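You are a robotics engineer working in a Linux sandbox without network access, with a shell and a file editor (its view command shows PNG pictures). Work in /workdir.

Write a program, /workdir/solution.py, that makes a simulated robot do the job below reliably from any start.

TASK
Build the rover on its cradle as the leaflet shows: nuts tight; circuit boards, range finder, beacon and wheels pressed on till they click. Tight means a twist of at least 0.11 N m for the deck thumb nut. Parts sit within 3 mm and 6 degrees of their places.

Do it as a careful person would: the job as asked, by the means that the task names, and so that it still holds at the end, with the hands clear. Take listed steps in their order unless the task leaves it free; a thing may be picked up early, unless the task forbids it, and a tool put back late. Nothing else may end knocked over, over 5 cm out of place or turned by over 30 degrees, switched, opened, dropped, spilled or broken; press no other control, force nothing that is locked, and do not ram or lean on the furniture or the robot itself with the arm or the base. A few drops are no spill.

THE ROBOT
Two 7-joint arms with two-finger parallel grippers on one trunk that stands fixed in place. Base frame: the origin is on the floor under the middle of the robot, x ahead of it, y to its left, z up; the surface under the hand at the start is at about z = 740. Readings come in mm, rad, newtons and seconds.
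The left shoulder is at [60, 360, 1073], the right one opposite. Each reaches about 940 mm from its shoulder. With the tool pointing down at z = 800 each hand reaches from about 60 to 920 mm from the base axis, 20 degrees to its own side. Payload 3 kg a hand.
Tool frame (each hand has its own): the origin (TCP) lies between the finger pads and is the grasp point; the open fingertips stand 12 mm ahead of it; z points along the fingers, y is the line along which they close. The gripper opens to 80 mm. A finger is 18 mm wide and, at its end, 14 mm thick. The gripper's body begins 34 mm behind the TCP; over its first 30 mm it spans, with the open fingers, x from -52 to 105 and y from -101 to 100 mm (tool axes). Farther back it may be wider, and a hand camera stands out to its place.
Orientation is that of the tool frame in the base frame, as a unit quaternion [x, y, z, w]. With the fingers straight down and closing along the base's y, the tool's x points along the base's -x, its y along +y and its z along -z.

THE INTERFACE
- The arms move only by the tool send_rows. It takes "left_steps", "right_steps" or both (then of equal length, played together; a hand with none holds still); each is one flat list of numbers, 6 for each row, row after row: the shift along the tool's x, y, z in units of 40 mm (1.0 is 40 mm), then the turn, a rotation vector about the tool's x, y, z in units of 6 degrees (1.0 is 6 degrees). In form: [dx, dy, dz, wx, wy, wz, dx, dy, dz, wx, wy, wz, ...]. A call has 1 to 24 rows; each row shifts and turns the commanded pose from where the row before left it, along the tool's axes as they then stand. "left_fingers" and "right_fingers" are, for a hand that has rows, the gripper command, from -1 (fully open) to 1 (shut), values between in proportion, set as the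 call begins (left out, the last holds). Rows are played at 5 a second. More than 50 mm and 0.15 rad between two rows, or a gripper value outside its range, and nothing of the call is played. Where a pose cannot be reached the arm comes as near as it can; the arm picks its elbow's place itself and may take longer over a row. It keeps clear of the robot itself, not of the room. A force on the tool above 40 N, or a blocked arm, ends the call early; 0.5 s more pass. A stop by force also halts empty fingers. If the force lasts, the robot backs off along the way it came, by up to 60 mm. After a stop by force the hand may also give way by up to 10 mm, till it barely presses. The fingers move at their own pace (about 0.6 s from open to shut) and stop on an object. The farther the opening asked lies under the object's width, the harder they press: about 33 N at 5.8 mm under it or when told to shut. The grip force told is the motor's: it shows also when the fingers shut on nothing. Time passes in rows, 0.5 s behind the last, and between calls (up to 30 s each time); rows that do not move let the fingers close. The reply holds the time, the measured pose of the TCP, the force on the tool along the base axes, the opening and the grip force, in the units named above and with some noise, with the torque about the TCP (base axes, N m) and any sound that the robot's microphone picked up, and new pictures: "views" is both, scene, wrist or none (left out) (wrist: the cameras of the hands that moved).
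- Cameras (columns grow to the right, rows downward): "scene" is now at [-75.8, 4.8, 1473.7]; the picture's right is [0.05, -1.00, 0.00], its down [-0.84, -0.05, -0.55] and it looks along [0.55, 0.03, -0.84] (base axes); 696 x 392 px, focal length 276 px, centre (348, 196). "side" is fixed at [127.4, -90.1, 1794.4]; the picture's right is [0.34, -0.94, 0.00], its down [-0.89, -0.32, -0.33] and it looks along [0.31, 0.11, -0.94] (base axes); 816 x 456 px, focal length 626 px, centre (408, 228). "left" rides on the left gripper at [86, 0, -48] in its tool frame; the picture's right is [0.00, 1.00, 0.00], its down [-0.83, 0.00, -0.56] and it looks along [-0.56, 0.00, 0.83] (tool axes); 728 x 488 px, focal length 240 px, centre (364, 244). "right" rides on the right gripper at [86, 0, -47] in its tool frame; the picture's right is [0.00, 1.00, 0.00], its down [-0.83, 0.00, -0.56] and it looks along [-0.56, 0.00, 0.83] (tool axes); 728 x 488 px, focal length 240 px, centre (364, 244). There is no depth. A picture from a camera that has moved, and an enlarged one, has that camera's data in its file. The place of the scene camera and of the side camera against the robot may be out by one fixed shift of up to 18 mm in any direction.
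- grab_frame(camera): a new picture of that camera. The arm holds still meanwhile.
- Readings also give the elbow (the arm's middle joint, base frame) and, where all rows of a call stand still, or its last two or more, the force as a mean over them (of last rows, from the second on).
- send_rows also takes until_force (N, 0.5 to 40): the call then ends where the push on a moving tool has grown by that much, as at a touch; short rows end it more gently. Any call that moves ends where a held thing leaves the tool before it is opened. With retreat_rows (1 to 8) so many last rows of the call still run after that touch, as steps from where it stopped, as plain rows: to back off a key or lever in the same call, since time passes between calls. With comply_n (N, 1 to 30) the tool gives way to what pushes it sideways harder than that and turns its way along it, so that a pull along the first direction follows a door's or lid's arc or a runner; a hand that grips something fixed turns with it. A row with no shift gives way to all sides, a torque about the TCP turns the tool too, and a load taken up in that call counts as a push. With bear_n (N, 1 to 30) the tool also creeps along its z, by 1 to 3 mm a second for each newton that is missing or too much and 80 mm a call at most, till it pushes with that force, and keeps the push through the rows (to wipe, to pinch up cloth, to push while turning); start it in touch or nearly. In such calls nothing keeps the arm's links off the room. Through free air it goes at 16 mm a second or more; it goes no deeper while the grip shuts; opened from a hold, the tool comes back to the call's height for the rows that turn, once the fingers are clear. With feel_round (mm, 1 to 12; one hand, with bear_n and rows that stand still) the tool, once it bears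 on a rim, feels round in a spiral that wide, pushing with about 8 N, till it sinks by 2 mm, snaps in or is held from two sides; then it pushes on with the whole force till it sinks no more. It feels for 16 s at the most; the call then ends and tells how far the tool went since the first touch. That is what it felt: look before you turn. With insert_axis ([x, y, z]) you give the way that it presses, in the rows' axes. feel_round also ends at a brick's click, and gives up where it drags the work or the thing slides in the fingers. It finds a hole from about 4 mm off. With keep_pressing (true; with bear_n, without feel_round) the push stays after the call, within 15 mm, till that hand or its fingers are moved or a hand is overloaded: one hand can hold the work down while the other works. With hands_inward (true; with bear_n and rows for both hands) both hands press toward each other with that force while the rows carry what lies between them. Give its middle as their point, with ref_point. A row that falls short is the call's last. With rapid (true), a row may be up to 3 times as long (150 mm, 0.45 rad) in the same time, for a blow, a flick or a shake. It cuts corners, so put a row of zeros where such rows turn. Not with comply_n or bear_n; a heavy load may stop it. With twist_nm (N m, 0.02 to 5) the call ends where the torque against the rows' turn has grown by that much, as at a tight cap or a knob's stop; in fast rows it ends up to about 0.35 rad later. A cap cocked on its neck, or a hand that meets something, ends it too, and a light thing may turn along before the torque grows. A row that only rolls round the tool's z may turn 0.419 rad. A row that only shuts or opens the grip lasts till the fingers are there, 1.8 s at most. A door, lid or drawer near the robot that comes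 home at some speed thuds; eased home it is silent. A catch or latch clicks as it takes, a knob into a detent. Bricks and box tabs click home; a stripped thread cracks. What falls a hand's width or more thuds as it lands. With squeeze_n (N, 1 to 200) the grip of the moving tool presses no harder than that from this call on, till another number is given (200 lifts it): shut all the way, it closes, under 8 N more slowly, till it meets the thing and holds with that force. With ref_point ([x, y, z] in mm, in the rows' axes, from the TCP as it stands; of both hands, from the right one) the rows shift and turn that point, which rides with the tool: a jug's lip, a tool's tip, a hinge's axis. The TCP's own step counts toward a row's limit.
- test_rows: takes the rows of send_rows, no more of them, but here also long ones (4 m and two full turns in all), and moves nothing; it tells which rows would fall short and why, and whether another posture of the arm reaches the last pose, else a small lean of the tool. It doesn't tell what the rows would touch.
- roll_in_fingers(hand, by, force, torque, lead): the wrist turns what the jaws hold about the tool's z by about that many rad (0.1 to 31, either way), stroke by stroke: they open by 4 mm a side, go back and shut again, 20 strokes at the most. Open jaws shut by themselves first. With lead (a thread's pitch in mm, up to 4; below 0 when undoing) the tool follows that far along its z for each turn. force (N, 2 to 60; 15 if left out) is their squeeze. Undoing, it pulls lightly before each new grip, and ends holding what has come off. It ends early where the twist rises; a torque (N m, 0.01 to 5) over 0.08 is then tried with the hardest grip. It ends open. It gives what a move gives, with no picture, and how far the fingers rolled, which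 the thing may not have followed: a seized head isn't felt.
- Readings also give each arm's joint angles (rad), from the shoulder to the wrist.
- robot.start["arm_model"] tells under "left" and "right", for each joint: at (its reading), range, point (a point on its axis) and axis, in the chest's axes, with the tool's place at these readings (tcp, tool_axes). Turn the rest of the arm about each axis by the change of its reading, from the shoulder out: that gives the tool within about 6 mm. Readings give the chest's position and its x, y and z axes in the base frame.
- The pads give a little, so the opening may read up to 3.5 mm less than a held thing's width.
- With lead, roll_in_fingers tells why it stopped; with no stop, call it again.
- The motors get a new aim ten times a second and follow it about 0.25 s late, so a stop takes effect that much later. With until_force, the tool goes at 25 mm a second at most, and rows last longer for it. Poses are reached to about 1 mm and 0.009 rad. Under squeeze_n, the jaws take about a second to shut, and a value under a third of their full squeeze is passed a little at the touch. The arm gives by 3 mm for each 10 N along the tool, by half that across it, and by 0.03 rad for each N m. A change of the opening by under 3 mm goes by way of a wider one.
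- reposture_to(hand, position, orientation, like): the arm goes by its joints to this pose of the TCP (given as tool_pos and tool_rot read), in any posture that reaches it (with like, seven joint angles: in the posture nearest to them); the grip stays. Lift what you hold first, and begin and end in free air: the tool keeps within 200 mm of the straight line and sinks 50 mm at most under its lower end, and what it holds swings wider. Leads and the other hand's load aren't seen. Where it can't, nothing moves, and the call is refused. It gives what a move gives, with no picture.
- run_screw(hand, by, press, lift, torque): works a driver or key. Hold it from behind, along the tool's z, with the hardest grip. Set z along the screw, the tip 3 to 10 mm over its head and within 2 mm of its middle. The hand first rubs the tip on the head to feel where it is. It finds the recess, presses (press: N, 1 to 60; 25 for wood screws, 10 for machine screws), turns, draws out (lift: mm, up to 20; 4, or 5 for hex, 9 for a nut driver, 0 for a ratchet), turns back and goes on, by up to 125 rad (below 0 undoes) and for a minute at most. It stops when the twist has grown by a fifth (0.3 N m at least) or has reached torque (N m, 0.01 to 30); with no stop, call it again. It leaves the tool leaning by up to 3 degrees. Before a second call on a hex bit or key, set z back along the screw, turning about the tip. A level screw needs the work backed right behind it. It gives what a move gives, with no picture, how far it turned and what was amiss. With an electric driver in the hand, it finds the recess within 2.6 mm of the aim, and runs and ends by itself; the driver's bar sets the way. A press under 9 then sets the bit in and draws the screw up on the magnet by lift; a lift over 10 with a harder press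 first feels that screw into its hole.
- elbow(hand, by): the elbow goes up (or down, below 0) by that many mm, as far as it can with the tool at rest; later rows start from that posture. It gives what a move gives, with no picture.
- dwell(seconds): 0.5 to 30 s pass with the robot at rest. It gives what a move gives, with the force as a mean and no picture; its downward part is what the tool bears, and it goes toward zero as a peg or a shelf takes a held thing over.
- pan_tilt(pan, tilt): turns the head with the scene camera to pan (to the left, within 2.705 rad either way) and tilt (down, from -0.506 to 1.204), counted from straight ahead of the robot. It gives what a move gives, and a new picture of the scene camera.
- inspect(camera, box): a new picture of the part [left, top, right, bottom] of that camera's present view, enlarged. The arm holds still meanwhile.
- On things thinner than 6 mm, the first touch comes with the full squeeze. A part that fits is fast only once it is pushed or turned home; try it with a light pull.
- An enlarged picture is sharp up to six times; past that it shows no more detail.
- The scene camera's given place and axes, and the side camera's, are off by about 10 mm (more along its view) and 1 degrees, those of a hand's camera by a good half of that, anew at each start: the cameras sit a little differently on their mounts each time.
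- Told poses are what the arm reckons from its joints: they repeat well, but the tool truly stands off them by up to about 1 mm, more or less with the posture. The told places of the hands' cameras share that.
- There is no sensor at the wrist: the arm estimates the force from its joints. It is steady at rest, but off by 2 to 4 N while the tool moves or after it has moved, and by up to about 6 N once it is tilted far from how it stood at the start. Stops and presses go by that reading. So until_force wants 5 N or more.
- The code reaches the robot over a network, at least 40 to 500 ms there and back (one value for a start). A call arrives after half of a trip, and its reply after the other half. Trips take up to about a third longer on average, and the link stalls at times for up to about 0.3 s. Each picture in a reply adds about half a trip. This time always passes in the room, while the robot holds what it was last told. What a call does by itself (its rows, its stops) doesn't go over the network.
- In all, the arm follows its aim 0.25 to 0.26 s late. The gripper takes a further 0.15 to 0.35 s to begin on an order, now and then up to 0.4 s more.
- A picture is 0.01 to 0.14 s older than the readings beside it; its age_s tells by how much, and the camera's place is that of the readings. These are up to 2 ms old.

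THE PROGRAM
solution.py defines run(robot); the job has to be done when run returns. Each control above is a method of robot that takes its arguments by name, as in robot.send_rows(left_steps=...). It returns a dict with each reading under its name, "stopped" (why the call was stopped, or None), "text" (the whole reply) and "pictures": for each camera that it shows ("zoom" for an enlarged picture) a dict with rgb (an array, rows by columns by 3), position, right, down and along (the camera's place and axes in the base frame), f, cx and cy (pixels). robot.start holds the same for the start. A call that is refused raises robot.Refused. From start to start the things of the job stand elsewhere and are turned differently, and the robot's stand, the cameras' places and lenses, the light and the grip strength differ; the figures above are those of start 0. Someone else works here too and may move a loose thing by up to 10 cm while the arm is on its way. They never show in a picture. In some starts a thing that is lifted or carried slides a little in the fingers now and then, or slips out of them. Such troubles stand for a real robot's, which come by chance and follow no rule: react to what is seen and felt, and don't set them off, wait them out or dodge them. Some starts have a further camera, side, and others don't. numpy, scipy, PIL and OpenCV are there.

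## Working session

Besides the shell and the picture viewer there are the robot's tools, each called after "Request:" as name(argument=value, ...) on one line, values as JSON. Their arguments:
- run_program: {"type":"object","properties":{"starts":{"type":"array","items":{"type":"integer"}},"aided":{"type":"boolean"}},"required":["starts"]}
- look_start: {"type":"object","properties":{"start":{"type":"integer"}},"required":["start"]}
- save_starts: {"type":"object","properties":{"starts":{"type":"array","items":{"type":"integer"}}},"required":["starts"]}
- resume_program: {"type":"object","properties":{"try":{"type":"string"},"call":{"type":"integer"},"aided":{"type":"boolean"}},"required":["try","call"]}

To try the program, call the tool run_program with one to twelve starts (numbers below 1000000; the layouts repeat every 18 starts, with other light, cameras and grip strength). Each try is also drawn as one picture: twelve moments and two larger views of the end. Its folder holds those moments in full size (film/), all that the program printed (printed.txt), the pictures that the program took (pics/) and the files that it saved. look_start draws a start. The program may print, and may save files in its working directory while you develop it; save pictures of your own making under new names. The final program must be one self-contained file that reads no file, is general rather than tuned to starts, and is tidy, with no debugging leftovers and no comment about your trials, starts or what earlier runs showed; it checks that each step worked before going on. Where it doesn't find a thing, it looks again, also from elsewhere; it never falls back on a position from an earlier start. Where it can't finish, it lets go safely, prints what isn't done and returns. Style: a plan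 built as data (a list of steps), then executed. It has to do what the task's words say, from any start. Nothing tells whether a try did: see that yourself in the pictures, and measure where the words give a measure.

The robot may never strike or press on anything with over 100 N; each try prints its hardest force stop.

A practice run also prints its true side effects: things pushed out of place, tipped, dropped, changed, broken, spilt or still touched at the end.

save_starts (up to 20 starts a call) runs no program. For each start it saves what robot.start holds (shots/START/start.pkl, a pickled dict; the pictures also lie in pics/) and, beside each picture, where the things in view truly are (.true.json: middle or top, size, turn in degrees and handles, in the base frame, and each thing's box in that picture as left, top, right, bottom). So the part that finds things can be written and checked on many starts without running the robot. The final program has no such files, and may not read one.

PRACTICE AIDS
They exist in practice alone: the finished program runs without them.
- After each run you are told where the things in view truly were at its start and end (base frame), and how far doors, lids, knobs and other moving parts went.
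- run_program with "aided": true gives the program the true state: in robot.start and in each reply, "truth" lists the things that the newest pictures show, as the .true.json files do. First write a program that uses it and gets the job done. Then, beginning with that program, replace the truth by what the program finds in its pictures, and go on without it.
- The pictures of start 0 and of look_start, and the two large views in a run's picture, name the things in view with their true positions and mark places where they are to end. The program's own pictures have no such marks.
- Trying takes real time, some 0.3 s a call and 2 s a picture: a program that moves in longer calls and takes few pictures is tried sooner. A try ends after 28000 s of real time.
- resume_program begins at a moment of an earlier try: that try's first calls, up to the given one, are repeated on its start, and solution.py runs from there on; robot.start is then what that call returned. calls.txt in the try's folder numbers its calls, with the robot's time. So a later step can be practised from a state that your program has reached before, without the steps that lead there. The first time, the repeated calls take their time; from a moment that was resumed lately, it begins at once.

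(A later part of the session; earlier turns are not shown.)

```bash
cd /workdir; cat src/a_geom.py src/b_view.py
```

```text
import contextlib
import itertools

import cv2
import numpy as np
from scipy.spatial.transform import Rotation

cv2.setNumThreads(1)

# ----------------------------------------------------------------------------
# Frames and solids (mm and degrees; a pose is a 4 x 4 matrix)
# ----------------------------------------------------------------------------

X, Y, Z = np.eye(3)
inverse = np.linalg.inv
MATERIALS = ["wood", "mat", "black", "yellow", "orange", "red", "green", "blue", "white", "shade", "metal", "hole"]
MAT, WHITE, SHADE, METAL = (MATERIALS.index(name) for name in ("mat", "white", "shade", "metal"))


def frame(place=(0, 0, 0), axes=np.eye(3)):
    pose = np.eye(4)
    pose[:3, :3], pose[:3, 3] = axes, place
    return pose


def shift(x=0.0, y=0.0, z=0.0):
    return frame((x, y, z))


def turn(axis, degrees):
    return frame(axes=Rotation.from_rotvec(np.radians(degrees) * np.asarray(axis, float)).as_matrix())


def moved(pose, points):
    return np.asarray(points) @ pose[:3, :3].T + pose[:3, 3]


def carried(poses, points):
    """The points as each of many poses moves them."""
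    return points @ poses[:, :3, :3].transpose(0, 2, 1) + poses[:, None, :3, 3]


def nudged(pose, twist):
    """The pose shifted by twist[:3] and turned about its own origin by twist[3:] (rad)."""
    return frame(pose[:3, 3] + twist[:3], Rotation.from_rotvec(twist[3:]).as_matrix() @ pose[:3, :3])


def twist_between(a, b):
    return np.r_[b[:3, 3] - a[:3, 3], Rotation.from_matrix(b[:3, :3] @ a[:3, :3].T).as_rotvec()]


def gap(a, b):
    """Distance and angle between two poses."""
    twist = twist_between(a, b)
    return np.linalg.norm(twist[:3]), np.degrees(np.linalg.norm(twist[3:]))


def tilt(pose):
    """How far the pose's z axis leans from the vertical, up or down."""
    return np.degrees(np.arccos(np.minimum(np.abs(pose[..., 2, 2]), 1)))


def unit(v):
    return v / np.maximum(np.linalg.norm(v, axis=-1, keepdims=True), 1e-9)


def lattice(xs, ys):
    return np.stack(np.meshgrid(xs, ys), -1)


def loft(material, rings, axis):
    """A convex solid through rings given as (outline, height along the axis)."""
    points = np.array([np.c_[outline, np.full(len(outline), height)] for outline, height in rings], float)
    return material, np.roll(points, axis + 1, axis=2)


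def block(material, x, y, z, axis=2, radius=0.0, bevel=0.0):
    """A box between the given limits, rounded about one axis and bevelled at that axis's ends."""
    (a0, a1), (b0, b1), (low, high) = np.roll([sorted(x), sorted(y), sorted(z)], -axis - 1, axis=0)

    def outline(inset):
        r = max(radius - inset, 0.05) if radius else 0
        k = inset + r
        corners = [(a1 - k, b1 - k), (a0 + k, b1 - k), (a0 + k, b0 + k), (a1 - k, b0 + k)]
        steps = np.linspace(0, 90, 5 if radius > 2.5 else 2) if radius else [0]
        return [(a + r * np.cos(t), b + r * np.sin(t))
                for i, (a, b) in enumerate(corners) for t in np.radians(90 * i + np.array(steps))]

    levels = [(bevel, low), (0, low + bevel), (0, high - bevel), (bevel, high)] if bevel else [(0, low), (0, high)]
    return loft(material, [(outline(inset), height) for inset, height in levels], axis)


def rod(material, centre, profile, axis=2, sides=24):
    """A turned solid; the profile lists (height, radius) with rising height."""
    t = np.arange(sides) * 2 * np.pi / sides
    circle = np.c_[np.cos(t), np.sin(t)]
    return loft(material, [(np.add(centre, r * circle), height) for height, r in profile], axis)


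def placed(pose, solids):
    return [(material, moved(pose, rings)) for material, rings in solids]


class Shape:
    """A union of convex solids, with what is needed to cast rays at it and to find its edges."""

    def __init__(self, solids):
        self.solids = solids
        normals, offsets, materials, ends, faces, self.first = [], [], [], [], [], []
        for material, rings in solids:
            m, n, _ = rings.shape
            ahead = np.roll(rings, -1, axis=1)
            sides = unit(np.cross(ahead[:-1] - rings[:-1], rings[1:] - rings[:-1])).reshape(-1, 3)
            up = unit(np.cross(rings[0], ahead[0]).sum(0))
            normal = np.vstack([sides, -up, up])
            base = len(materials)
            self.first.append(base)
            normals.append(normal)
            offsets.append((rings.reshape(-1, 3) @ normal.T).max(0))
            materials += [MATERIALS.index(material)] * len(normal)
            band = base + np.arange((m - 1) * n).reshape(m - 1, n)
            stack = np.vstack([np.full(n, base + len(sides)), band, np.full(n, base + len(sides) + 1)])
            ends += [np.stack([rings, ahead], 2).reshape(-1, 2, 3), np.stack([rings[:-1], rings[1:]], 2).reshape(-1, 2, 3)]
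            faces += [np.stack([stack[:-1], stack[1:]], 2).reshape(-1, 2),
                      np.stack([np.roll(band, 1, axis=1), band], 2).reshape(-1, 2)]
        self.normals, self.offsets = np.vstack(normals), np.concatenate(offsets)
        self.materials, self.ends, self.faces = np.array(materials), np.vstack(ends), np.vstack(faces)
        self.sharp = (self.normals[self.faces[:, 0]] * self.normals[self.faces[:, 1]]).sum(1) < 0.85
        self.spans = list(zip(self.first, self.first[1:] + [len(materials)]))
        self.hulls = [rings.reshape(-1, 3) for _, rings in solids]
        self.corners = np.vstack(self.hulls)
        self.low, self.high = self.corners.min(0), self.corners.max(0)
        self.middle, self.radius = (self.low + self.high) / 2, np.linalg.norm(self.high - self.low) / 2
        self.centres = np.array([hull.mean(0) for hull in self.hulls])
        self.radii = np.array([np.linalg.norm(hull - hull.mean(0), axis=1).max() for hull in self.hulls])

    def cast(self, origin, rays):
        """For unit rays from one origin: the distance to the first face hit, and that face (-1: none)."""
        depth, face = np.full(len(rays), np.inf), np.full(len(rays), -1)
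        toward = self.centres - origin
        passing = (toward @ rays.T).clip(0) ** 2 >= ((toward ** 2).sum(1) - self.radii ** 2)[:, None]
        for solid in np.flatnonzero(passing.any(1)):
            (a, b), near = self.spans[solid], np.flatnonzero(passing[solid])
            slope = rays[near] @ self.normals[a:b].T
            slope[np.abs(slope) < 1e-9] = 1e-9
            t = (self.offsets[a:b] - self.normals[a:b] @ origin) / slope
            enter = np.where(slope < 0, t, -np.inf)
            which = enter.argmax(1)
            enter = enter[np.arange(len(near)), which]
            hit = (enter > 0) & (enter < np.where(slope > 0, t, np.inf).min(1)) & (enter < depth[near])
            depth[near[hit]], face[near[hit]] = enter[hit], a + which[hit]
        return depth, face

    def looks(self, faces, pose):
        """The material that each face shows (-1: no face). White counts as shade unless it faces up."""
        material = np.where(faces >= 0, self.materials[faces], -1)
        return np.where((material == WHITE) & (self.normals[faces] @ pose[2, :3] < 0.5), SHADE, material)

    def distance(self, points):
        """Roughly how far each point lies outside the shape (below zero: inside)."""
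        return np.maximum.reduceat(points @ self.normals.T - self.offsets, self.first, axis=1).min(1)

    def skin(self, spacing):
        """Points spread over the surface, edges and corners included."""
        found = []
        for _, rings in self.solids:
            middles = rings.mean(1, keepdims=True) + np.zeros_like(rings)
            mesh = np.concatenate([middles[:1], rings, middles[-1:]])
            mesh = np.concatenate([mesh, mesh[:, :1]], 1)
            for axis in (0, 1):
                lengths = np.linalg.norm(np.diff(mesh, axis=axis), axis=2).max(1 - axis)
                at = np.concatenate([i + np.arange(0, 1, spacing / max(d, spacing)) for i, d in enumerate(lengths)])
                at = np.r_[at, len(lengths)]
                mesh = np.apply_along_axis(lambda line: np.interp(at, np.arange(len(line)), line), axis, mesh)
            found.append(mesh.reshape(-1, 3))
        points = np.vstack(found)
        points = points[np.argsort(-np.linalg.norm(points - self.middle, axis=1))]
        return points[np.unique(np.round(points / spacing * 1.3), axis=0, return_index=True)[1]]

    def outline(self, eye, spacing):
        """Points along the silhouettes and creases as seen from the eye, with the edges' directions."""
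        front = (self.normals @ eye > self.offsets)[self.faces]
        ends = self.ends[(front[:, 0] != front[:, 1]) | (front[:, 0] & self.sharp)]
        step = ends[:, 1] - ends[:, 0]
        length = np.linalg.norm(np.cross(step, unit(ends[:, 0] - eye)), axis=1) + 1e-9
        total = np.cumsum(length)
        at = np.arange(spacing / 2, total[-1], max(spacing, total[-1] / 1500))
        i = np.searchsorted(total, at)
        return ends[i, 1] - step[i] * ((total[i] - at) / length[i])[:, None], unit(step[i])


# ----------------------------------------------------------------------------
# Pictures and the fitting of shapes to them
# ----------------------------------------------------------------------------

# For each material: the scatter of its hue, and its colours from shade to glare. Wood and mat lead with their usual one.
PALETTE = {
    "wood": (0.025, [(145, 115, 74), (205, 166, 110), (105, 82, 50), (72, 55, 33), (60, 41, 20), (42, 31, 17)]),
    "mat": (0.018, [(55, 72, 80), (84, 106, 116), (38, 50, 55), (24, 32, 35)]),
    "black": (0.035, [(11, 12, 11), (16, 13, 9), (29, 23, 14), (31, 29, 26), (41, 35, 27), (56, 53, 49)]),
    "yellow": (0.056, [(68, 45, 7), (73, 51, 16), (83, 54, 4), (154, 112, 15), (165, 122, 31), (172, 134, 50)]),
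    "orange": (0.04, [(152, 61, 12), (149, 63, 20), (157, 70, 31), (149, 72, 40), (155, 83, 57), (167, 105, 81), (88, 36, 10)]),
    "red": (0.048, [(71, 22, 16), (103, 22, 16), (97, 26, 20), (114, 44, 38), (114, 59, 53), (134, 95, 86)]),
    "green": (0.06, [(42, 69, 25), (53, 67, 28), (40, 85, 33), (39, 100, 38), (81, 114, 65)]),
    "blue": (0.05, [(22, 35, 49), (38, 43, 51), (18, 52, 75), (27, 52, 71), (36, 67, 106), (56, 79, 111), (75, 90, 109)]),
    "white": (0.03, [(160, 152, 131), (164, 161, 152), (225, 216, 192)]),
    "shade": (0.024, [(62, 60, 53), (84, 68, 46), (99, 84, 62), (101, 92, 76)]),
    "metal": (0.05, [(45, 42, 36), (81, 80, 74), (106, 84, 55), (125, 112, 87), (203, 196, 177)])}
TO_HUES = np.array([[1 / 3, 1, 0], [1 / 3, -1, -1], [1 / 3, 0, 1]], np.float32)


def tone(rgb):
    return np.log(np.asarray(rgb, np.float32) + 20)


def sample(image, pixels):
    maps = np.asarray(pixels, np.float32).reshape(len(pixels), -1, 2)
    values = cv2.remap(image, maps, None, cv2.INTER_LINEAR, borderMode=cv2.BORDER_REPLICATE)
    return values.reshape(np.shape(pixels)[:-1] + image.shape[2:])


class View:
    """One picture of a hand's camera."""

    def __init__(self, picture, tool, mount, opening):
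        self.tool, self.camera, self.opening = tool, tool @ mount, opening
        self.hand = [(PALM, tool)] + [(FINGER, tool @ pose) for pose in finger_poses(opening)]
        self.hiders, self.table = self.hand, None
        self.f, self.centre = picture["f"], np.array([picture["cx"], picture["cy"]]) - 0.5
        self.rgb, self.size = picture["rgb"], np.array(picture["rgb"].shape[1::-1])
        self.tones = cv2.GaussianBlur(tone(self.rgb), (0, 0), 0.9)
        self.grain = 1.5 * np.median(np.abs(np.diff(self.tones[::7], axis=1))) + 0.002

    def project(self, points):
        local = moved(inverse(self.camera), points)
        return self.centre + self.f * local[..., :2] / np.maximum(local[..., 2:], 1.0)

    def rays(self, pixels):
        flat = (np.asarray(pixels, float) - self.centre) / self.f
        return unit(np.concatenate([flat, np.ones_like(flat[..., :1])], -1)) @ self.camera[:3, :3].T

    def at_height(self, pixels, z):
        rays, eye = self.rays(pixels), self.camera[:3, 3]
        return eye + rays * (z - eye[2]) / np.minimum(rays[..., 2:], -0.02)

    def inside(self, pixels, margin=0):
        return ((pixels >= margin) & (pixels <= self.size - 1 - margin)).all(-1)

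    def pixel_size(self, points):
        return moved(inverse(self.camera), points)[..., 2].clip(50).mean() / self.f

    def cast(self, shape, pose, pixels):
        return shape.cast(moved(inverse(pose), self.camera[:3, 3]), self.rays(pixels) @ pose[:3, :3])

    def free_depth(self, pixels):
        """How far each pixel's ray goes before something other than the sought thing stops it."""
        eye, rays, depth = self.camera[:3, 3], self.rays(pixels), np.full(len(pixels), np.inf)
        for shape, pose in self.hiders:
            toward = moved(pose, shape.middle) - eye
            if (rays @ toward).max(initial=0) ** 2 >= toward @ toward - shape.radius ** 2:
                depth = np.minimum(depth, shape.cast(moved(inverse(pose), eye), rays @ pose[:3, :3])[0])
        return depth

    def covered(self):
        """The pixels that the hand and the known things take up."""
        mask = np.zeros(self.size[::-1], np.uint8)
        for shape, pose in self.hiders:
            for hull in shape.hulls:
                pixels = self.project(moved(pose, hull)).clip(-9000, 9000).astype(np.int32)
                if (moved(inverse(self.camera) @ pose, hull)[:, 2] > 1).any():
                    cv2.fillConvexPoly(mask, cv2.convexHull(pixels), 1)
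        return cv2.dilate(mask, np.ones((5, 5), np.uint8))

    def sort_colours(self, ground, light):
        """Judges the light by the wood and mat among the ground points, then rates each colour in the picture."""
        pixels = self.project(ground)
        pixels = pixels[self.inside(pixels)][:30000]
        usual = tone([PALETTE[name][1][0] for name in ("wood", "mat")])
        lights = (sample(self.tones, pixels)[:, None] - usual).reshape(-1, 3) if len(pixels) else np.zeros((0, 3))
        for tolerance in (0.15, 0.08, 0.05):
            alike = lights[np.linalg.norm((lights - light) @ TO_HUES[:, 1:], axis=1) < tolerance]
            if len(alike) > 0.05 * len(pixels):
                light = np.median(alike @ TO_HUES, axis=0) @ np.linalg.inv(TO_HUES)
        levels = ((cv2.GaussianBlur(self.tones, (0, 0), 0.8) - tone(0)) / 0.025).astype(np.int32)
        codes = (levels[..., 0] << 14) + (levels[..., 1] << 7) + levels[..., 2]
        present = np.bincount(codes.ravel()) > 0
        self.codes = (np.cumsum(present, dtype=np.int32) - 1)[codes]
        hues = ((((np.flatnonzero(present)[:, None] >> [14, 7, 0]) & 127) + 0.5) * 0.025 + tone(0)) @ TO_HUES
        density = []
        for scatter, colours in PALETTE.values():
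            scatter = np.hypot(scatter, 0.015 + self.grain)
            apart = (hues[:, None] - np.minimum(tone(colours) + light, tone(255)) @ TO_HUES) / [0.22, scatter, scatter]
            density.append((1 + (apart ** 2).sum(2).min(1) / 8) ** -5.5 * (0.04 / scatter) ** 2)
        density = np.array(density)
        rivalry = np.where(np.arange(len(density)) <= MAT, 2.0, 0.3)[:, None] * density
        rivals = np.array([np.delete(rivalry, [i, METAL], 0).max(0) for i in range(len(density))])
        self.table = np.vstack([density / (density + rivals + 0.002), np.full(len(hues), 0.5)]).T.astype(np.float32)
        self.table[:, SHADE] = self.table[:, [WHITE, SHADE]].max(1)
        self.table[:, METAL] = 0.6 * (density[METAL] / (density[METAL] + 0.01)) * (1 - 0.5 * self.table[:, :2].max(1))
        return light

    def likeness(self, pixels, material=slice(None)):
        """From 0 to 1: how much the pixels look like a material, or like each."""
        x, y = np.moveaxis(np.round(pixels).clip(0, self.size - 1).astype(int), -1, 0)
        return self.table[self.codes[y, x], material]


def doubt(across, up, tilt, yaw, axes=np.eye(3)):
    """The covariance of a pose that is known to within so many mm and degrees; across and tilt may be pairs."""
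    spread = np.kron(np.eye(2), axes) * np.r_[np.ones(2) * across, up, np.radians(np.r_[np.ones(2) * tilt, yaw])]
    return spread @ spread.T


class Edges:
    """The visible edge points of a shape in a view, each with the picture's edges found beside it."""

    def __init__(self, view, shape, pose, reach):
        self.view = view
        eye = view.camera[:3, 3]
        scale = view.pixel_size(moved(pose, shape.corners))
        points, along = shape.outline(moved(inverse(pose), eye), 4 * scale)
        world = moved(pose, points)
        pixels = view.project(world)
        world, along, pixels = (values[view.inside(pixels, 3)] for values in (world, along, pixels))
        across = unit(view.project(world + 0.1 * along @ pose[:3, :3].T) - pixels)[:, ::-1] * [1, -1]
        distance = np.linalg.norm(world - eye, axis=1)
        (depth_a, face_a), (depth_b, face_b) = (view.cast(shape, pose, pixels + s * across) for s in (-0.8, 0.8))
        kinds = shape.looks(np.c_[face_a, face_b], pose)
        creased = (shape.normals[face_a] * shape.normals[face_b]).sum(1) < 0.9
        keep = np.maximum(depth_a, depth_b) > distance - 0.4 - 3 * scale
        keep &= np.where((kinds < 0).any(1), (kinds >= 0).any(1), creased | (shape.materials[face_a] != shape.materials[face_b]))
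        for s in (-1, 1):
            keep[keep] = view.free_depth(pixels[keep] + s * across[keep] * (2 + 0.3 / scale)) > distance[keep] - 1.5
        self.points, self.across, self.kinds, self.count = world[keep], across[keep], kinds[keep], keep.sum()
        if self.count:
            local = moved(inverse(view.camera), self.points)
            self.scale = local[:, 2:] / view.f
            direction = np.c_[self.across, -(self.across * local[:, :2]).sum(1) / local[:, 2]] @ view.camera[:3, :3].T
            self.slopes = np.c_[direction, np.cross(self.points - pose[:3, 3], direction)]
            self.noise = (0.05 + 0.5 * scale) ** 2 * (1 + self.count / 60)
            self.bias = doubt(0.1, 0.1, 0.1, 0.1)
            self.bias[:3, :3] += np.outer(pose[:3, 3] - eye, pose[:3, 3] - eye) * (0.15 / shape.radius) ** 2
            self.search(pixels[keep], max(reach / scale, 4.0))

    def search(self, pixels, reach):
        """Keeps the four likeliest edges on the line across each point."""
        view, across = self.view, self.across
        steps = np.arange(-np.ceil(reach) - 2, np.ceil(reach) + 3)
        line = pixels[:, None] + steps[:, None] * across[:, None]
        aside = (across[:, ::-1] * [1, -1])[:, None]
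        tones = sum(sample(view.tones, line + k * aside) for k in (-2, 0, 2)) / 3
        slope = np.linalg.norm(tones[:, 2:] - tones[:, :-2], axis=2) / 2
        before, here, after = slope[:, :-2], slope[:, 1:-1], slope[:, 2:]
        peak = (here > before) & (here >= after)
        offsets = steps[2:-2] + np.where(peak, 0.5 * (after - before) / np.maximum(2 * here - before - after, 1e-6), 0)
        strength = (here - 1.5 * view.grain).clip(0)
        strength = peak * strength / (strength + 0.03) * view.inside(line[:, 2:-2], 2)
        strength *= np.minimum(1, 1.5 * here / cv2.dilate(here, np.ones((1, 9), np.uint8)).clip(1e-6))
        if view.table is not None:
            strength *= self.colour_support(line[:, 2:-2])
        best = np.argsort(-strength * np.exp(-0.5 * (offsets / reach) ** 2), axis=1)[:, :4]
        self.strength = np.take_along_axis(strength, best, 1)
        self.offsets = np.take_along_axis(offsets, best, 1) * self.scale

    def colour_support(self, line):
        """How well the colours on both sides of each place on the lines suit the expected materials."""
        support = np.ones(line.shape[:2])
        for side, sign in enumerate((-1, 1)):
            own, other = self.kinds[:, [side]], self.kinds[:, [1 - side]]
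            pixels = line + sign * 3 * self.across[:, None]
            support *= np.where(own >= 0, np.minimum(1, 0.25 + 1.5 * self.view.likeness(pixels, own)),
                                1 - 0.6 * self.view.likeness(pixels, other) * (other < METAL))
        return support

    def match(self, twists, spread):
        """For each twist of the pose and each point: the miss in mm that is left, and how well it is borne out."""
        miss = self.offsets - (twists @ self.slopes.T)[..., None]
        share = self.strength * np.exp(-0.5 * (miss / np.maximum(spread, 0.9 * self.scale)) ** 2)
        total = share.sum(2)
        return (share * miss).sum(2) / (total + 1e-9), total / (total + 0.25)


def fit(sights, pose, covariance, reach, expected=None):
    """Draws the pose to where the shapes' edges are in the views; sights lists (view, shape).

    Each stage halves the reach, and follows several first guesses side by side.
    Gives the pose and the share of the edges that the pictures bear out.
    """
    expected, prior, support = pose if expected is None else expected, inverse(covariance), 0.0
    around = np.radians(range(0, 360, 45))
    guesses = np.zeros((len(around) + 1, 6))
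    guesses[1:, :3] = np.c_[np.cos(around), np.sin(around)] @ sights[-1][0].camera[:3, :2].T
    for span in reach / 2 ** np.arange(np.ceil(np.log2(max(reach / 0.6, 1))) + 1):
        seen = [edges for edges in (Edges(view, shape, pose, span) for view, shape in sights) if edges.count > 5]
        if not seen:
            break
        twists, home = 0.6 * span * guesses, twist_between(pose, expected)
        for spread in span * np.array([0.5, 0.4, 0.3, 0.25, 0.2, 0.2]):
            information, pull = prior, ((home - twists) @ prior)[..., None]
            for edges in seen:
                miss, weight = edges.match(twists, spread)
                weighted = edges.slopes.T * weight[:, None] / edges.noise
                sure = weighted @ edges.slopes
                damping = inverse(np.eye(6) + sure @ edges.bias)
                information, pull = information + damping @ sure, pull + damping @ (weighted @ miss[..., None])
            twists = twists + np.linalg.solve(information, pull)[..., 0]
        supports = np.hstack([edges.match(twists, max(0.15 * span, 0.12))[1] for edges in seen]).mean(1)
        supports -= 0.01 * np.log1p(((twists - home) @ prior * (twists - home)).sum(1))
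        pose, support = nudged(pose, twists[supports.argmax()]), supports.max()
    return pose, support


def best_fit(sights, pose, covariance, reach, expected=None):
    """The best of several fits that set out from all round the pose."""
    expected = pose if expected is None else expected
    steps = np.vstack([np.zeros(3), np.eye(3), -np.eye(3)]) @ sights[-1][0].tool[:3, :3].T
    return max((fit(sights, shift(*0.8 * reach * step) @ pose, covariance, reach, expected) for step in steps),
               key=lambda result: result[1])


def belied(view, shape, pose):
    """Whether the view should show the shape at this pose, and does not."""
    edges = Edges(view, shape, pose, 1.0)
    return edges.count > 40 and edges.match(np.zeros((1, 6)), 0.3)[1].mean() < 0.25


def calibrate(views):
    """The camera's true mount, from pictures of the fingers at different openings with the arm at rest."""
    grid = np.arange(-18, 19, 2.0)
    offsets = np.array(list(itertools.product(grid, grid, grid)))
    pad = Shape(FINGER.solids[:1]).skin(4.0)
    greys, score = [cv2.GaussianBlur(view.tones.mean(2), (0, 0), 2) for view in views], 0
    for view, grey in zip(views, greys):
        view.hiders, view.camera = [], inverse(view.tool) @ view.camera
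        points = np.vstack([moved(pose, pad) for pose in finger_poses(view.opening)])
        darker = np.max(greys, axis=0) - grey
        score = score + sample(darker.clip(0, 0.5) - grey, view.project(points + offsets[:, None])).mean(1)
    sights = [(view, Shape([solid for pose in finger_poses(view.opening) for solid in placed(pose, FINGER.solids)]))
              for view in views]
    pose, support = fit(sights, shift(*offsets[score.argmax()]), doubt(8, 8, 1.5, 1.5), 4.0)
    return inverse(pose) @ views[0].camera, support
```

```bash
cd /workdir; cat src/c_parts.py src/d_find.py
```

```text
# ----------------------------------------------------------------------------
# The kit and the hand. Parts are drawn as they stand in the finished rover:
# x to its rear, z up, the origin in the middle of the underside.
# ----------------------------------------------------------------------------

SIDES = (1, -1)
POSTS = [(76, 40), (76, -40), (-76, 40), (-76, -40)]


def pocket(x, y, height):
    """The four chamfered walls of a pocket on the chassis."""
    (x0, x1), (y0, y1) = sorted(x), sorted(y)

    def ring(inset):
        return np.array([(x0 + inset, y0 + inset), (x1 - inset, y0 + inset),
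                         (x1 - inset, y1 - inset), (x0 + inset, y1 - inset)])

    return [loft("black", [([ring(0)[k - 1], ring(0)[k], ring(wall)[k], ring(wall)[k - 1]], z)
                           for wall, z in ((3, 0), (3, height - 2.5), (1.9, height))], 2) for k in range(4)]


def can(material, x, radius, half_width):
    """A length of the motor's round body with its two flats."""
    arc = np.linspace(-1, 1, 7) * np.arcsin(half_width / radius)
    outline = radius * np.array([(np.cos(t), np.sin(t)) for t in np.r_[arc + np.pi / 2, arc - np.pi / 2]])
    return loft(material, [(outline, end) for end in x], 0)


CHASSIS = Shape(
    [block("black", (-88, 88), (-53, 53), (-3.6, 0), radius=6.5)]
    + pocket((-59.5, -14.5), (-38.5, 38.5), 6)
    + [wall for s in SIDES for wall in pocket((-5.5, 66.5), (27 * s, 53 * s), 7)]
    + [rod("metal", post, [(0, 2.4), (28.7, 2.4), (31, 1.5)], sides=12) for post in POSTS])

BATTERY = Shape([
    block("blue", (-19, 19), (-35, 35), (0, 19), radius=4, bevel=2),
    block("white", (-13, 13), (-28, 28), (18.9, 19.05))])

MOTOR = Shape([
    block("yellow", (-4.5, 32), (-9.5, 9.5), (-11, 11), radius=1, bevel=0.9),
    can("yellow", (-12.5, -4), 11, 7.85), can("metal", (-27.6, -12.5), 10.5, 7.5), can("black", (-31.6, -27.6), 10.5, 7.5),
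    rod("white", (0, 20.5), [(9.5, 3.5), (15.5, 3.5)], axis=1, sides=16),
    rod("white", (0, 20.5), [(15.5, 2.7), (22.7, 2.7), (23.5, 2)], axis=1, sides=16)])

SPACER = Shape([
    rod("white", (0, 0), [(-11, 6), (11, 6)]),
    rod("hole", (0, 0), [(-11.03, 3.5), (11.03, 3.5)], sides=16)])

DECK = Shape(
    [block("orange", (-88, 88), (-53, 53), (0, 3), radius=6.3),
     block("black", (-24, 24), (-18, 18), (3, 13)),
     rod("black", (66, 0), [(3, 8), (11, 8)]),
     block("black", (-74, -58), (-8, 8), (3, 11))]
    + [rod("hole", post, [(2.9, 2.75), (3.02, 2.75)], sides=12) for post in POSTS])

NUT = Shape([
    rod("black", (0, 0), [(0, 6), (3, 6)]),
    rod("black", (0, 0), [(3, 9), (4, 9.7), (11, 9.7), (12, 9)]),
    rod("hole", (0, 0), [(-0.03, 2.8), (12.03, 2.8)], sides=16)])

CONTROLLER = Shape(
    [block("metal", (-35, 35), (-28, 28), (0, 7.6)),
     block("blue", (-34.2, 34.2), (-27, 27), (7.6, 9.3)),
     block("metal", (19.1, 35), (3.1, 14.8), (9.3, 16.7)),
     block("black", (21.5, 34.5), (-15.1, -7), (9.3, 16.8)),
     block("black", (-14, 9.8), (-8, 0), (9.3, 10.8))]
    + [block("black", (-25.9, 17.8), (22.2 * s, 26.6 * s), (9.3, 17.7)) for s in SIDES])

SHIELD = Shape(
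    [block("red", (-31, 31), (-27, 27), (6, 7.6)),
     block("green", (-29.7, -22.3), (-15.4, 15.4), (7.6, 16.8))]
    + [block("black", (-21, 21), (22.1 * s, 26.9 * s), (7.6, 16)) for s in SIDES]
    + [block("black", (-9.5, 9.5), (5.5 * s, 12.5 * s), (7.6, 9.2)) for s in SIDES])

FINDER = Shape(
    [block("blue", (-4, 4), (-4, 4), (0, 7)),
     block("blue", (-8, 8), (-10.8, 10.8), (7, 11)),
     block("blue", (4, 8), (-24, 24), (11, 41), axis=0, radius=0.6, bevel=0.5),
     block("black", (1, 2.5), (-22.6, 22.6), (18.8, 39.3))]
    + [rod("metal", (13 * s, 29), [(-11, 8), (1, 8)], axis=0) for s in SIDES]
    + [rod("black", (13 * s, 29), [(-11.05, 6.3), (-10, 6.3)], axis=0, sides=16) for s in SIDES])

BEACON = Shape([
    rod("black", (0, 0), [(0, 4), (7, 4)], sides=12),
    rod("black", (0, 0), [(7, 11), (13, 11)]),
    rod("green", (0, 0), [(13, 9.8)] + [(25.2 + 9.8 * np.sin(t), 9.8 * np.cos(t)) for t in np.radians(range(0, 81, 16))])])

WHEEL = Shape([
    rod("black", (0, 0), [(-9, 28.3), (-7.8, 29.6), (7.8, 29.6), (9, 28.3)], sides=32),
    rod("yellow", (0, 0), [(-9.05, 23), (9.05, 23)], sides=32)])

BOARD_TOP, MAT_TOP = -28.0, -36.0
TABLE = Shape([
    block("wood", (-200, 120), (-340, 340), (MAT_TOP, BOARD_TOP), radius=8),
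    block("mat", (-225, 320), (-690, 640), (MAT_TOP - 2, MAT_TOP))])
FIXTURES = Shape(placed(shift(z=BOARD_TOP), (
    [block("wood", (-161, -143), (35, 54), (0, 12)), rod("wood", (-152, -45), [(0, 9), (12, 9)], sides=12)]
    + [rod("wood", (-145, y), [(0, 2), (8, 2)], sides=8) for y in (162, 208, 254, 300)]
    + [block("wood", (x - 3, x + 3), (219, 305), (0, 10)) for x in (-40, 60)]
    + [block("wood", x, (53 * s, 57 * s), (0, 28)) for x in ((-35, -14), (4, 19)) for s in SIDES]
    + [block("wood", (-92, 92), (-42, 42), (0, 24.4))]
    + [block("wood", (42, 78), (150 * s + 9.5 * t, 150 * s + 13.5 * t), (0, 9.4)) for s in SIDES for t in SIDES]
    + [block("wood", (60 + 18 * t, 60 + 24 * t), (137 * s, 163 * s), (0, 5)) for s in SIDES for t in SIDES])))
CLOTHS = Shape([
    rod("shade", centre, [(MAT_TOP, radius), (MAT_TOP + 25, radius - 10), (MAT_TOP + 50, radius - 45)], sides=12)
    for centre, radius in (((140, 500), 108), ((340, 490), 115), ((180, -465), 88), ((155, -590), 100))])
ROOM = Shape([
    block("shade", (540, 640), (-850, 800), (MAT_TOP, 900)), block("shade", (-400, 640), (-850, -675), (MAT_TOP, 900)),
    block("shade", (-240, 640), (640, 800), (MAT_TOP, 200)), block("wood", (-240, 640), (-850, 800), (-80, MAT_TOP))])
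LEAFLET = Shape([loft("shade", [([(-x, -210), (x, -210), (x, 210), (-x, 210)], z) for x, z in ((151, 0), (1, 263))], 2)])


def finger_solids():
    pad = [(-4.7, -8.7), (9.2, -8.7), (11.4, -7.7), (12.4, -5.5), (12.4, 5.5), (11.4, 7.7), (9.2, 8.7), (-4.7, 8.7)]

    def section(half, y0, y1):
        return [(-half, y0), (half, y0), (half, y1), (-half, y1)]

    return [loft("black", [(pad, 0), (pad, 9.5)], 1),
            loft("metal", [(pad, 9.5), (pad, 14.4)], 1),
            loft("metal", [(section(10.5, 17.8, 25.3), -22.5), (section(8.7, 8.1, 15.8), -4.7)], 2),
            block("metal", (-10.5, 10.5), (11.6, 25.3), (-40, -22.5))]


FINGER = Shape(finger_solids())
PALM = Shape([loft("white", [([(-x, -103), (x, -103), (x, 103), (-x, 103)], z) for x, z in ((32, -112), (21, -36))], 2)])
HAND = Shape(
    PALM.solids
    + [block("black", (-52, -28), (-17, 17), (-84, -45)),
       block("black", (20, 80), (-6, 6), (-98, -68)),
       block("white", (-35, 75), (-100, 100), (-150, -108)),
       rod("white", (0, 0), [(-270, 55), (-112, 50)], sides=8)]
    + placed(shift(90, 0, -66) @ turn(Y, -34), [block("black", (-16, 16), (-16, 16), (-15, 15))]))
MOUNT = frame((85.7, 0, -47.5), Rotation.from_euler("xyz", (-34.2, 0, 90), degrees=True).as_matrix())


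def finger_poses(opening):
    return [turn(Z, angle) @ shift(y=opening / 2) for angle in (0, 180)]


# ----------------------------------------------------------------------------
# Finding things
# ----------------------------------------------------------------------------

UPRIGHT, HALF_TURN, UPSIDE_DOWN = np.eye(4), turn(Z, 180), turn(X, 180)
ANY, HALF, ONE = range(0, 360, 15), range(0, 180, 15), [0]


class Kind:
    """A sort of part.

    lies: the ways it may rest, each with the headings to try. twin: a turn that is easily mistaken, and mark: points
    that are darker than their twins. holds: where it may be gripped, as (frame with the fingers closing along y and
    coming down its z, width, how far the TCP may stay above it). spins: the turns that leave it the same. slack: from
    how many degrees it rocks back into a lie when it is let go.
    """

    def __init__(self, name, count, shape, colour, lies, holds=(), spins=(UPRIGHT,), twin=None, mark=None, slack=0, least_merit=0.22):
        self.name, self.count, self.shape, self.colour = name, count, shape, MATERIALS.index(colour)
        self.holds, self.spins, self.twin, self.mark = holds, np.array(spins), twin, mark
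        self.slack, self.least_merit = slack, least_merit
        self.lies = [[self.resting(turn(Z, yaw) @ lie) for yaw in yaws] for lie, yaws in lies]
        telling = np.vstack([rings.reshape(-1, 3) for material, rings in shape.solids if material == colour])
        self.spot_centre = (telling.min(0) + telling.max(0)) / 2
        self.spot_radius = np.prod(np.sort(np.ptp(telling, axis=0))[1:]) ** 0.5 / 2
        self.round, self.skin = len(spins) > 2, shape.skin(6.0)

    def resting(self, lie):
        return shift(z=-moved(lie, self.shape.corners)[:, 2].min()) @ lie

    def aligned(self, pose, model):
        """The same placing, spun to be most like the model pose."""
        poses = pose @ self.spins
        pose = poses[(poses[:, :3, :3] * model[:3, :3]).sum((1, 2)).argmax()]
        if self.round:
            pose = pose @ turn(Z, np.degrees(twist_between(pose, model)[3:] @ pose[:3, 2]))
        return pose


ROUND = [turn(Z, yaw) for yaw in ANY]
ACROSS = turn(Z, 90)
FRAME = Kind("chassis", 1, CHASSIS, "black", [(UPRIGHT, range(-30, 31, 10))])
KINDS = {kind.name: kind for kind in (
    Kind("deck", 1, DECK, "orange", [(UPRIGHT, range(0, 180, 10))], twin=HALF_TURN,
         holds=[(shift(z=8), 36, [8.6]), (shift(z=8) @ ACROSS, 48, [8.6])]),
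    Kind("wheel", 2, WHEEL, "black", [(turn(X, 90), HALF), (UPRIGHT, ONE)], spins=ROUND,
         holds=[(turn(Y, 90), 59, [3])]),
    Kind("shield", 1, SHIELD, "red", [(UPRIGHT, ANY)], holds=[(shift(z=12), 54, [7.6, 10.5, 12.5]), (shift(z=7) @ ACROSS, 62, [7.5, 10])]),
    Kind("battery", 1, BATTERY, "blue", [(UPRIGHT, HALF)], twin=HALF_TURN,
         mark=np.insert(lattice(np.arange(4, 8.1), np.arange(-14, 14.1, 0.5)), 2, 19, axis=2),
         holds=[(shift(z=12) @ ACROSS, 38, [8.5, 11]), (shift(z=12), 70, [8.5, 11])]),
    Kind("controller", 1, CONTROLLER, "blue", [(UPRIGHT, ANY)], twin=HALF_TURN,
         holds=[(shift(-3, 0, 6), 56, [8.2, 10.5]), (shift(z=6) @ ACROSS, 70, [8.2, 10.5])]),
    Kind("motor", 2, MOTOR, "yellow", [(turn(X, roll), ANY) for roll in (0, 90, 180)],
         holds=[(side @ shift(5, 0, 2), 19, [8.4, 11]) for side in (UPRIGHT, UPSIDE_DOWN)]
         + [(side @ ACROSS, 63.6, [6]) for side in (UPRIGHT, UPSIDE_DOWN)]),
    Kind("beacon", 1, BEACON, "green", [(UPRIGHT, ONE), (turn(Y, 93), ANY)], spins=ROUND, holds=[(shift(z=10), 22, [8, 11])]),
    Kind("finder", 1, FINDER, "blue", [(turn(Y, pitch), ANY) for pitch in (0, 90, -85)],
         holds=[(shift(-1.5, 0, 29) @ ACROSS, 19, [2, 8]), (shift(6, 0, 26), 48, [3, 9, 16]), (shift(-5, 0, 29), 42, [8, 12, 14])]),
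    Kind("nut", 4, NUT, "black", [(UPRIGHT, ONE), (UPSIDE_DOWN, ONE), (turn(Y, 90), range(0, 360, 30))], spins=ROUND,
         holds=[(shift(z=7.5), 19, [7.5, 10.5, 12.5]), (shift(z=6) @ turn(X, 90), 12, [6, 9])], slack=18, least_merit=0.35),
    Kind("spacer", 4, SPACER, "white", [(UPRIGHT, ONE), (turn(Y, 90), HALF)], spins=ROUND + [UPSIDE_DOWN @ spin for spin in ROUND],
         holds=[(UPRIGHT, 11, [11, 8.6, 13, 17]), (turn(X, 90), 22, [8.6])], least_merit=0.33))}


def stencil(view, shape, pose, pixels):
    """Weights by pixel and material that reward the shape's colours inside its outline and punish them round it."""
    material = shape.looks(view.cast(shape, pose, pixels.reshape(-1, 2))[1], pose).reshape(pixels.shape[:2])
    inside = material[..., None] == np.arange(len(MATERIALS))
    areas = inside.sum((0, 1))
    shares = np.sqrt(areas) / max(np.sqrt(areas).sum(), 1)
    ring = cv2.dilate((material >= 0).astype(np.uint8), np.ones((5, 5), np.uint8)) & (material < 0)
    return (inside * shares / areas.clip(1) - ring[..., None] * shares / max(ring.sum(), 1)).astype(np.float32)


def evidence(view, pixels, covered):
    """Above zero where the pixels look like each material; zero where nothing can be told."""
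    known = view.inside(pixels) & (sample(covered, pixels) == 0)
    return (view.likeness(pixels) - 0.4).astype(np.float32) * known[..., None]


def patch(view, shape, pose, rim=0):
    """A square lattice of pixels that takes in the shape."""
    steps = np.arange(-14 - rim, 15 + rim) * shape.radius / view.pixel_size(moved(pose, shape.middle)) / 12
    return view.project(moved(pose, shape.middle)) + lattice(steps, steps)


def colour_match(view, shape, pose, covered):
    pixels = patch(view, shape, pose)
    return (stencil(view, shape, pose, pixels) * evidence(view, pixels, covered)).sum()


def rated(view, shape, fitted, covered):
    """A fit's merit, by its edges and its colours, and its pose."""
    pose, support = fitted
    return support * colour_match(view, shape, pose, covered).clip(0) ** 0.5, pose


def spots(view, kind, ground, covered):
    """The pixels at which the kind's colour gathers in a spot of its size; ground is an even lattice of points."""
    pixels = view.project(ground)
    seen = view.inside(pixels)
    if not seen.any():
        return []
    window = np.ix_(seen.any(1), seen.any(0))
    pixels, blur = pixels[window], 0.6 * kind.spot_radius / np.linalg.norm(ground[0, 1] - ground[0, 0])
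    colour = view.likeness(pixels, kind.colour) * seen[window] * (sample(covered, pixels) == 0)
    near, far = (cv2.GaussianBlur(colour, (0, 0), blur * k, borderType=cv2.BORDER_CONSTANT) for k in (1, 2))
    height = near - far
    peaks = np.argwhere((height > 0.04) & (height == cv2.dilate(height, np.ones((int(blur) * 2 + 1,) * 2, np.uint8))))
    return [pixels[i, j] for i, j in sorted(peaks, key=lambda at: -height[tuple(at)])[:kind.count + 4]]


def slid(view, shape, pose, covered, steps=8):
    """The pose shifted level to where the colours suit it best, with that score."""
    pixels = patch(view, shape, pose, steps)
    weights, seen = stencil(view, shape, pose, pixels[steps:-steps, steps:-steps]), evidence(view, pixels, covered)
    scores = sum(cv2.matchTemplate(seen[..., m], weights[..., m], cv2.TM_CCORR) for m in {0, *weights.nonzero()[2]})
    i, j = np.unravel_index(scores.argmax(), scores.shape)
    here, there = view.at_height(pixels[[steps + 14, i + 14], [steps + 14, j + 14]], moved(pose, shape.middle)[2])
    return scores[i, j], shift(*(there - here)) @ pose


def search(view, kind, ground, floor, leeway):
    """Where things of a kind are in the view, as a list of (merit, pose).

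    floor gives the height of the surface under a point, and leeway how far a pose may stray from lying flat on it.
    """
    covered, shape, found = view.covered(), kind.shape, []
    for pixel in spots(view, kind, ground, covered):
        options = []
        for lies in kind.lies:
            scored = []
            for lie in lies:
                spot = moved(lie, kind.spot_centre)
                level = floor(view.at_height(pixel, floor(ground.mean((0, 1))) + spot[2]))
                scored.append(slid(view, shape, shift(*(view.at_height(pixel, level + spot[2]) - spot)) @ lie, covered))
            options += sorted(scored, key=lambda option: -option[0])[:2]
        least = max(0.1, 0.7 * max(score for score, _ in options))
        poses = [pose for score, pose in options if score > least]
        fits = [rated(view, shape, fit([(view, shape)], pose, leeway(shape, pose), 2 + shape.radius / 10), covered)
                for pose in poses + [pose @ kind.twin for pose in poses[:1] if kind.twin is not None]]
        if fits:
            merit, pose = max(fits, key=lambda option: option[0])
            if kind.mark is not None:
                pose = min(pose, pose @ kind.twin, key=lambda way: sample(view.tones, view.project(moved(way, kind.mark))).mean())
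            found.append((merit, pose))
    return found


def settled(kind, pose):
    """The pose without a tilt that is too slight to be real; a round part is spun to have its y axis level."""
    if tilt(pose) < (5 if kind.round else 2):
        axis = Z * np.sign(pose[2, 2])
        across = unit(np.cross(axis, pose[:3, 0]))
    elif kind.round:
        axis = pose[:3, 2]
        across = unit(np.cross(Z, axis))
    else:
        return pose
    return frame(pose[:3, 3], np.c_[np.cross(across, axis), across, axis])


class Thing:
    """A part at its latest known pose."""

    def __init__(self, kind, pose):
        self.kind, self.shape, self.pose = kind, kind.shape, pose

    @property
    def centre(self):
        return moved(self.pose, self.shape.middle)

    @property
    def corners(self):
        return moved(self.pose, self.shape.corners)


class Scene:
    """The bench, the rover's parts by name, and the loose parts, as far as they are known."""

    def __init__(self, chassis):
        self.bench, self.leaflet = chassis, chassis @ shift(305, -15, MAT_TOP)
        self.rover, self.loose = {"chassis": Thing(FRAME, chassis)}, []

    def ground(self, step=2.0, near=None, within=0.0):
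        """A lattice of points just over the table: all of it, or round a point."""
        low, high = np.array([(-255.0, -680.0), (200.0, 630.0)])
        if near is not None:
            low, high = np.clip(moved(inverse(self.bench), near)[:2] + [[-within], [within]], low, high)
        xs, ys = (np.arange(a, b + 2 * step, step) for a, b in zip(low, high))
        return moved(self.bench, np.insert(lattice(xs, ys), 2, BOARD_TOP + 10, axis=2))

    def past_board(self, point):
        """How far the point lies outside the board's outline (below zero: inside)."""
        return (np.abs(moved(inverse(self.bench), point)[..., :2] + (40, 0)) - (160, 340)).max(-1)

    def floor(self, point):
        return self.bench[2, 3] + (BOARD_TOP if self.past_board(point) < 0 else MAT_TOP)

    def leeway(self, shape, pose):
        """Small parts lie flat, unless at the board's edge; large ones may lean on anything."""
        flat = shape.radius < 20 and abs(self.past_board(moved(pose, shape.middle))) > 14
        return doubt(6, 0.7, 3, 10) if flat else doubt(6, 4, 8, 10)

    def settle(self, thing):
        """Corrects a loose thing's pose for what must be so: it lies on the table, neither in it nor just over it."""
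        thing.pose = settled(thing.kind, thing.pose)
        points = moved(thing.pose, thing.kind.skin)
        drop = (points[:, 2] - self.bench[2, 3] - np.where(self.past_board(points) < -3, BOARD_TOP, MAT_TOP)).min()
        if drop < 2.5:
            thing.pose = shift(z=-max(drop, -4)) @ thing.pose

    def standing(self, without=()):
        """What stands about, as (shape, pose)."""
        return [(CLOTHS, self.bench), (LEAFLET, self.leaflet)] + [
            (thing.shape, thing.pose) for thing in [*self.rover.values(), *self.loose] if thing not in without]

    def spot(self, views, kind, ground, without=()):
        """The likely things of a kind in the views, other than the known ones, best first, as (merit, pose)."""
        found, new = [], []
        for view in views:
            view.hiders = view.hand + self.standing(without)
            found += search(view, kind, ground, self.floor, self.leeway)
        for merit, pose in sorted(found, key=lambda option: -option[0]):
            centre = moved(pose, kind.shape.middle)
            if merit > kind.least_merit and moved(inverse(self.bench), centre)[0] > -240 and all(
                    np.linalg.norm(centre - moved(other, kind.shape.middle)) > 0.8 * kind.shape.radius for _, other in new):
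                new.append((merit, pose))
        return new

    def refit(self, views, thing, covariance, reach, expected=None):
        """Draws a thing's pose to the views, and gives the share of its edges that they bear out."""
        for view in views:
            view.hiders = view.hand + self.standing([thing])
        thing.pose, support = best_fit([(view, thing.shape) for view in views], thing.pose, covariance, reach, expected)
        return support

    def refit_rover(self, views, covariance, reach):
        """Draws the rover to the views as one piece, if they show it well enough."""
        parts, old = list(self.rover.values()), self.rover["chassis"].pose
        whole = Shape([solid for part in parts for solid in placed(inverse(old) @ part.pose, part.shape.solids)])
        for view in views:
            view.hiders = view.hand + self.standing(parts)
        new, support = fit([(view, whole) for view in views], old, covariance, reach)
        if support > 0.25:
            for part in parts:
                part.pose = new @ inverse(old) @ part.pose
        return support
```

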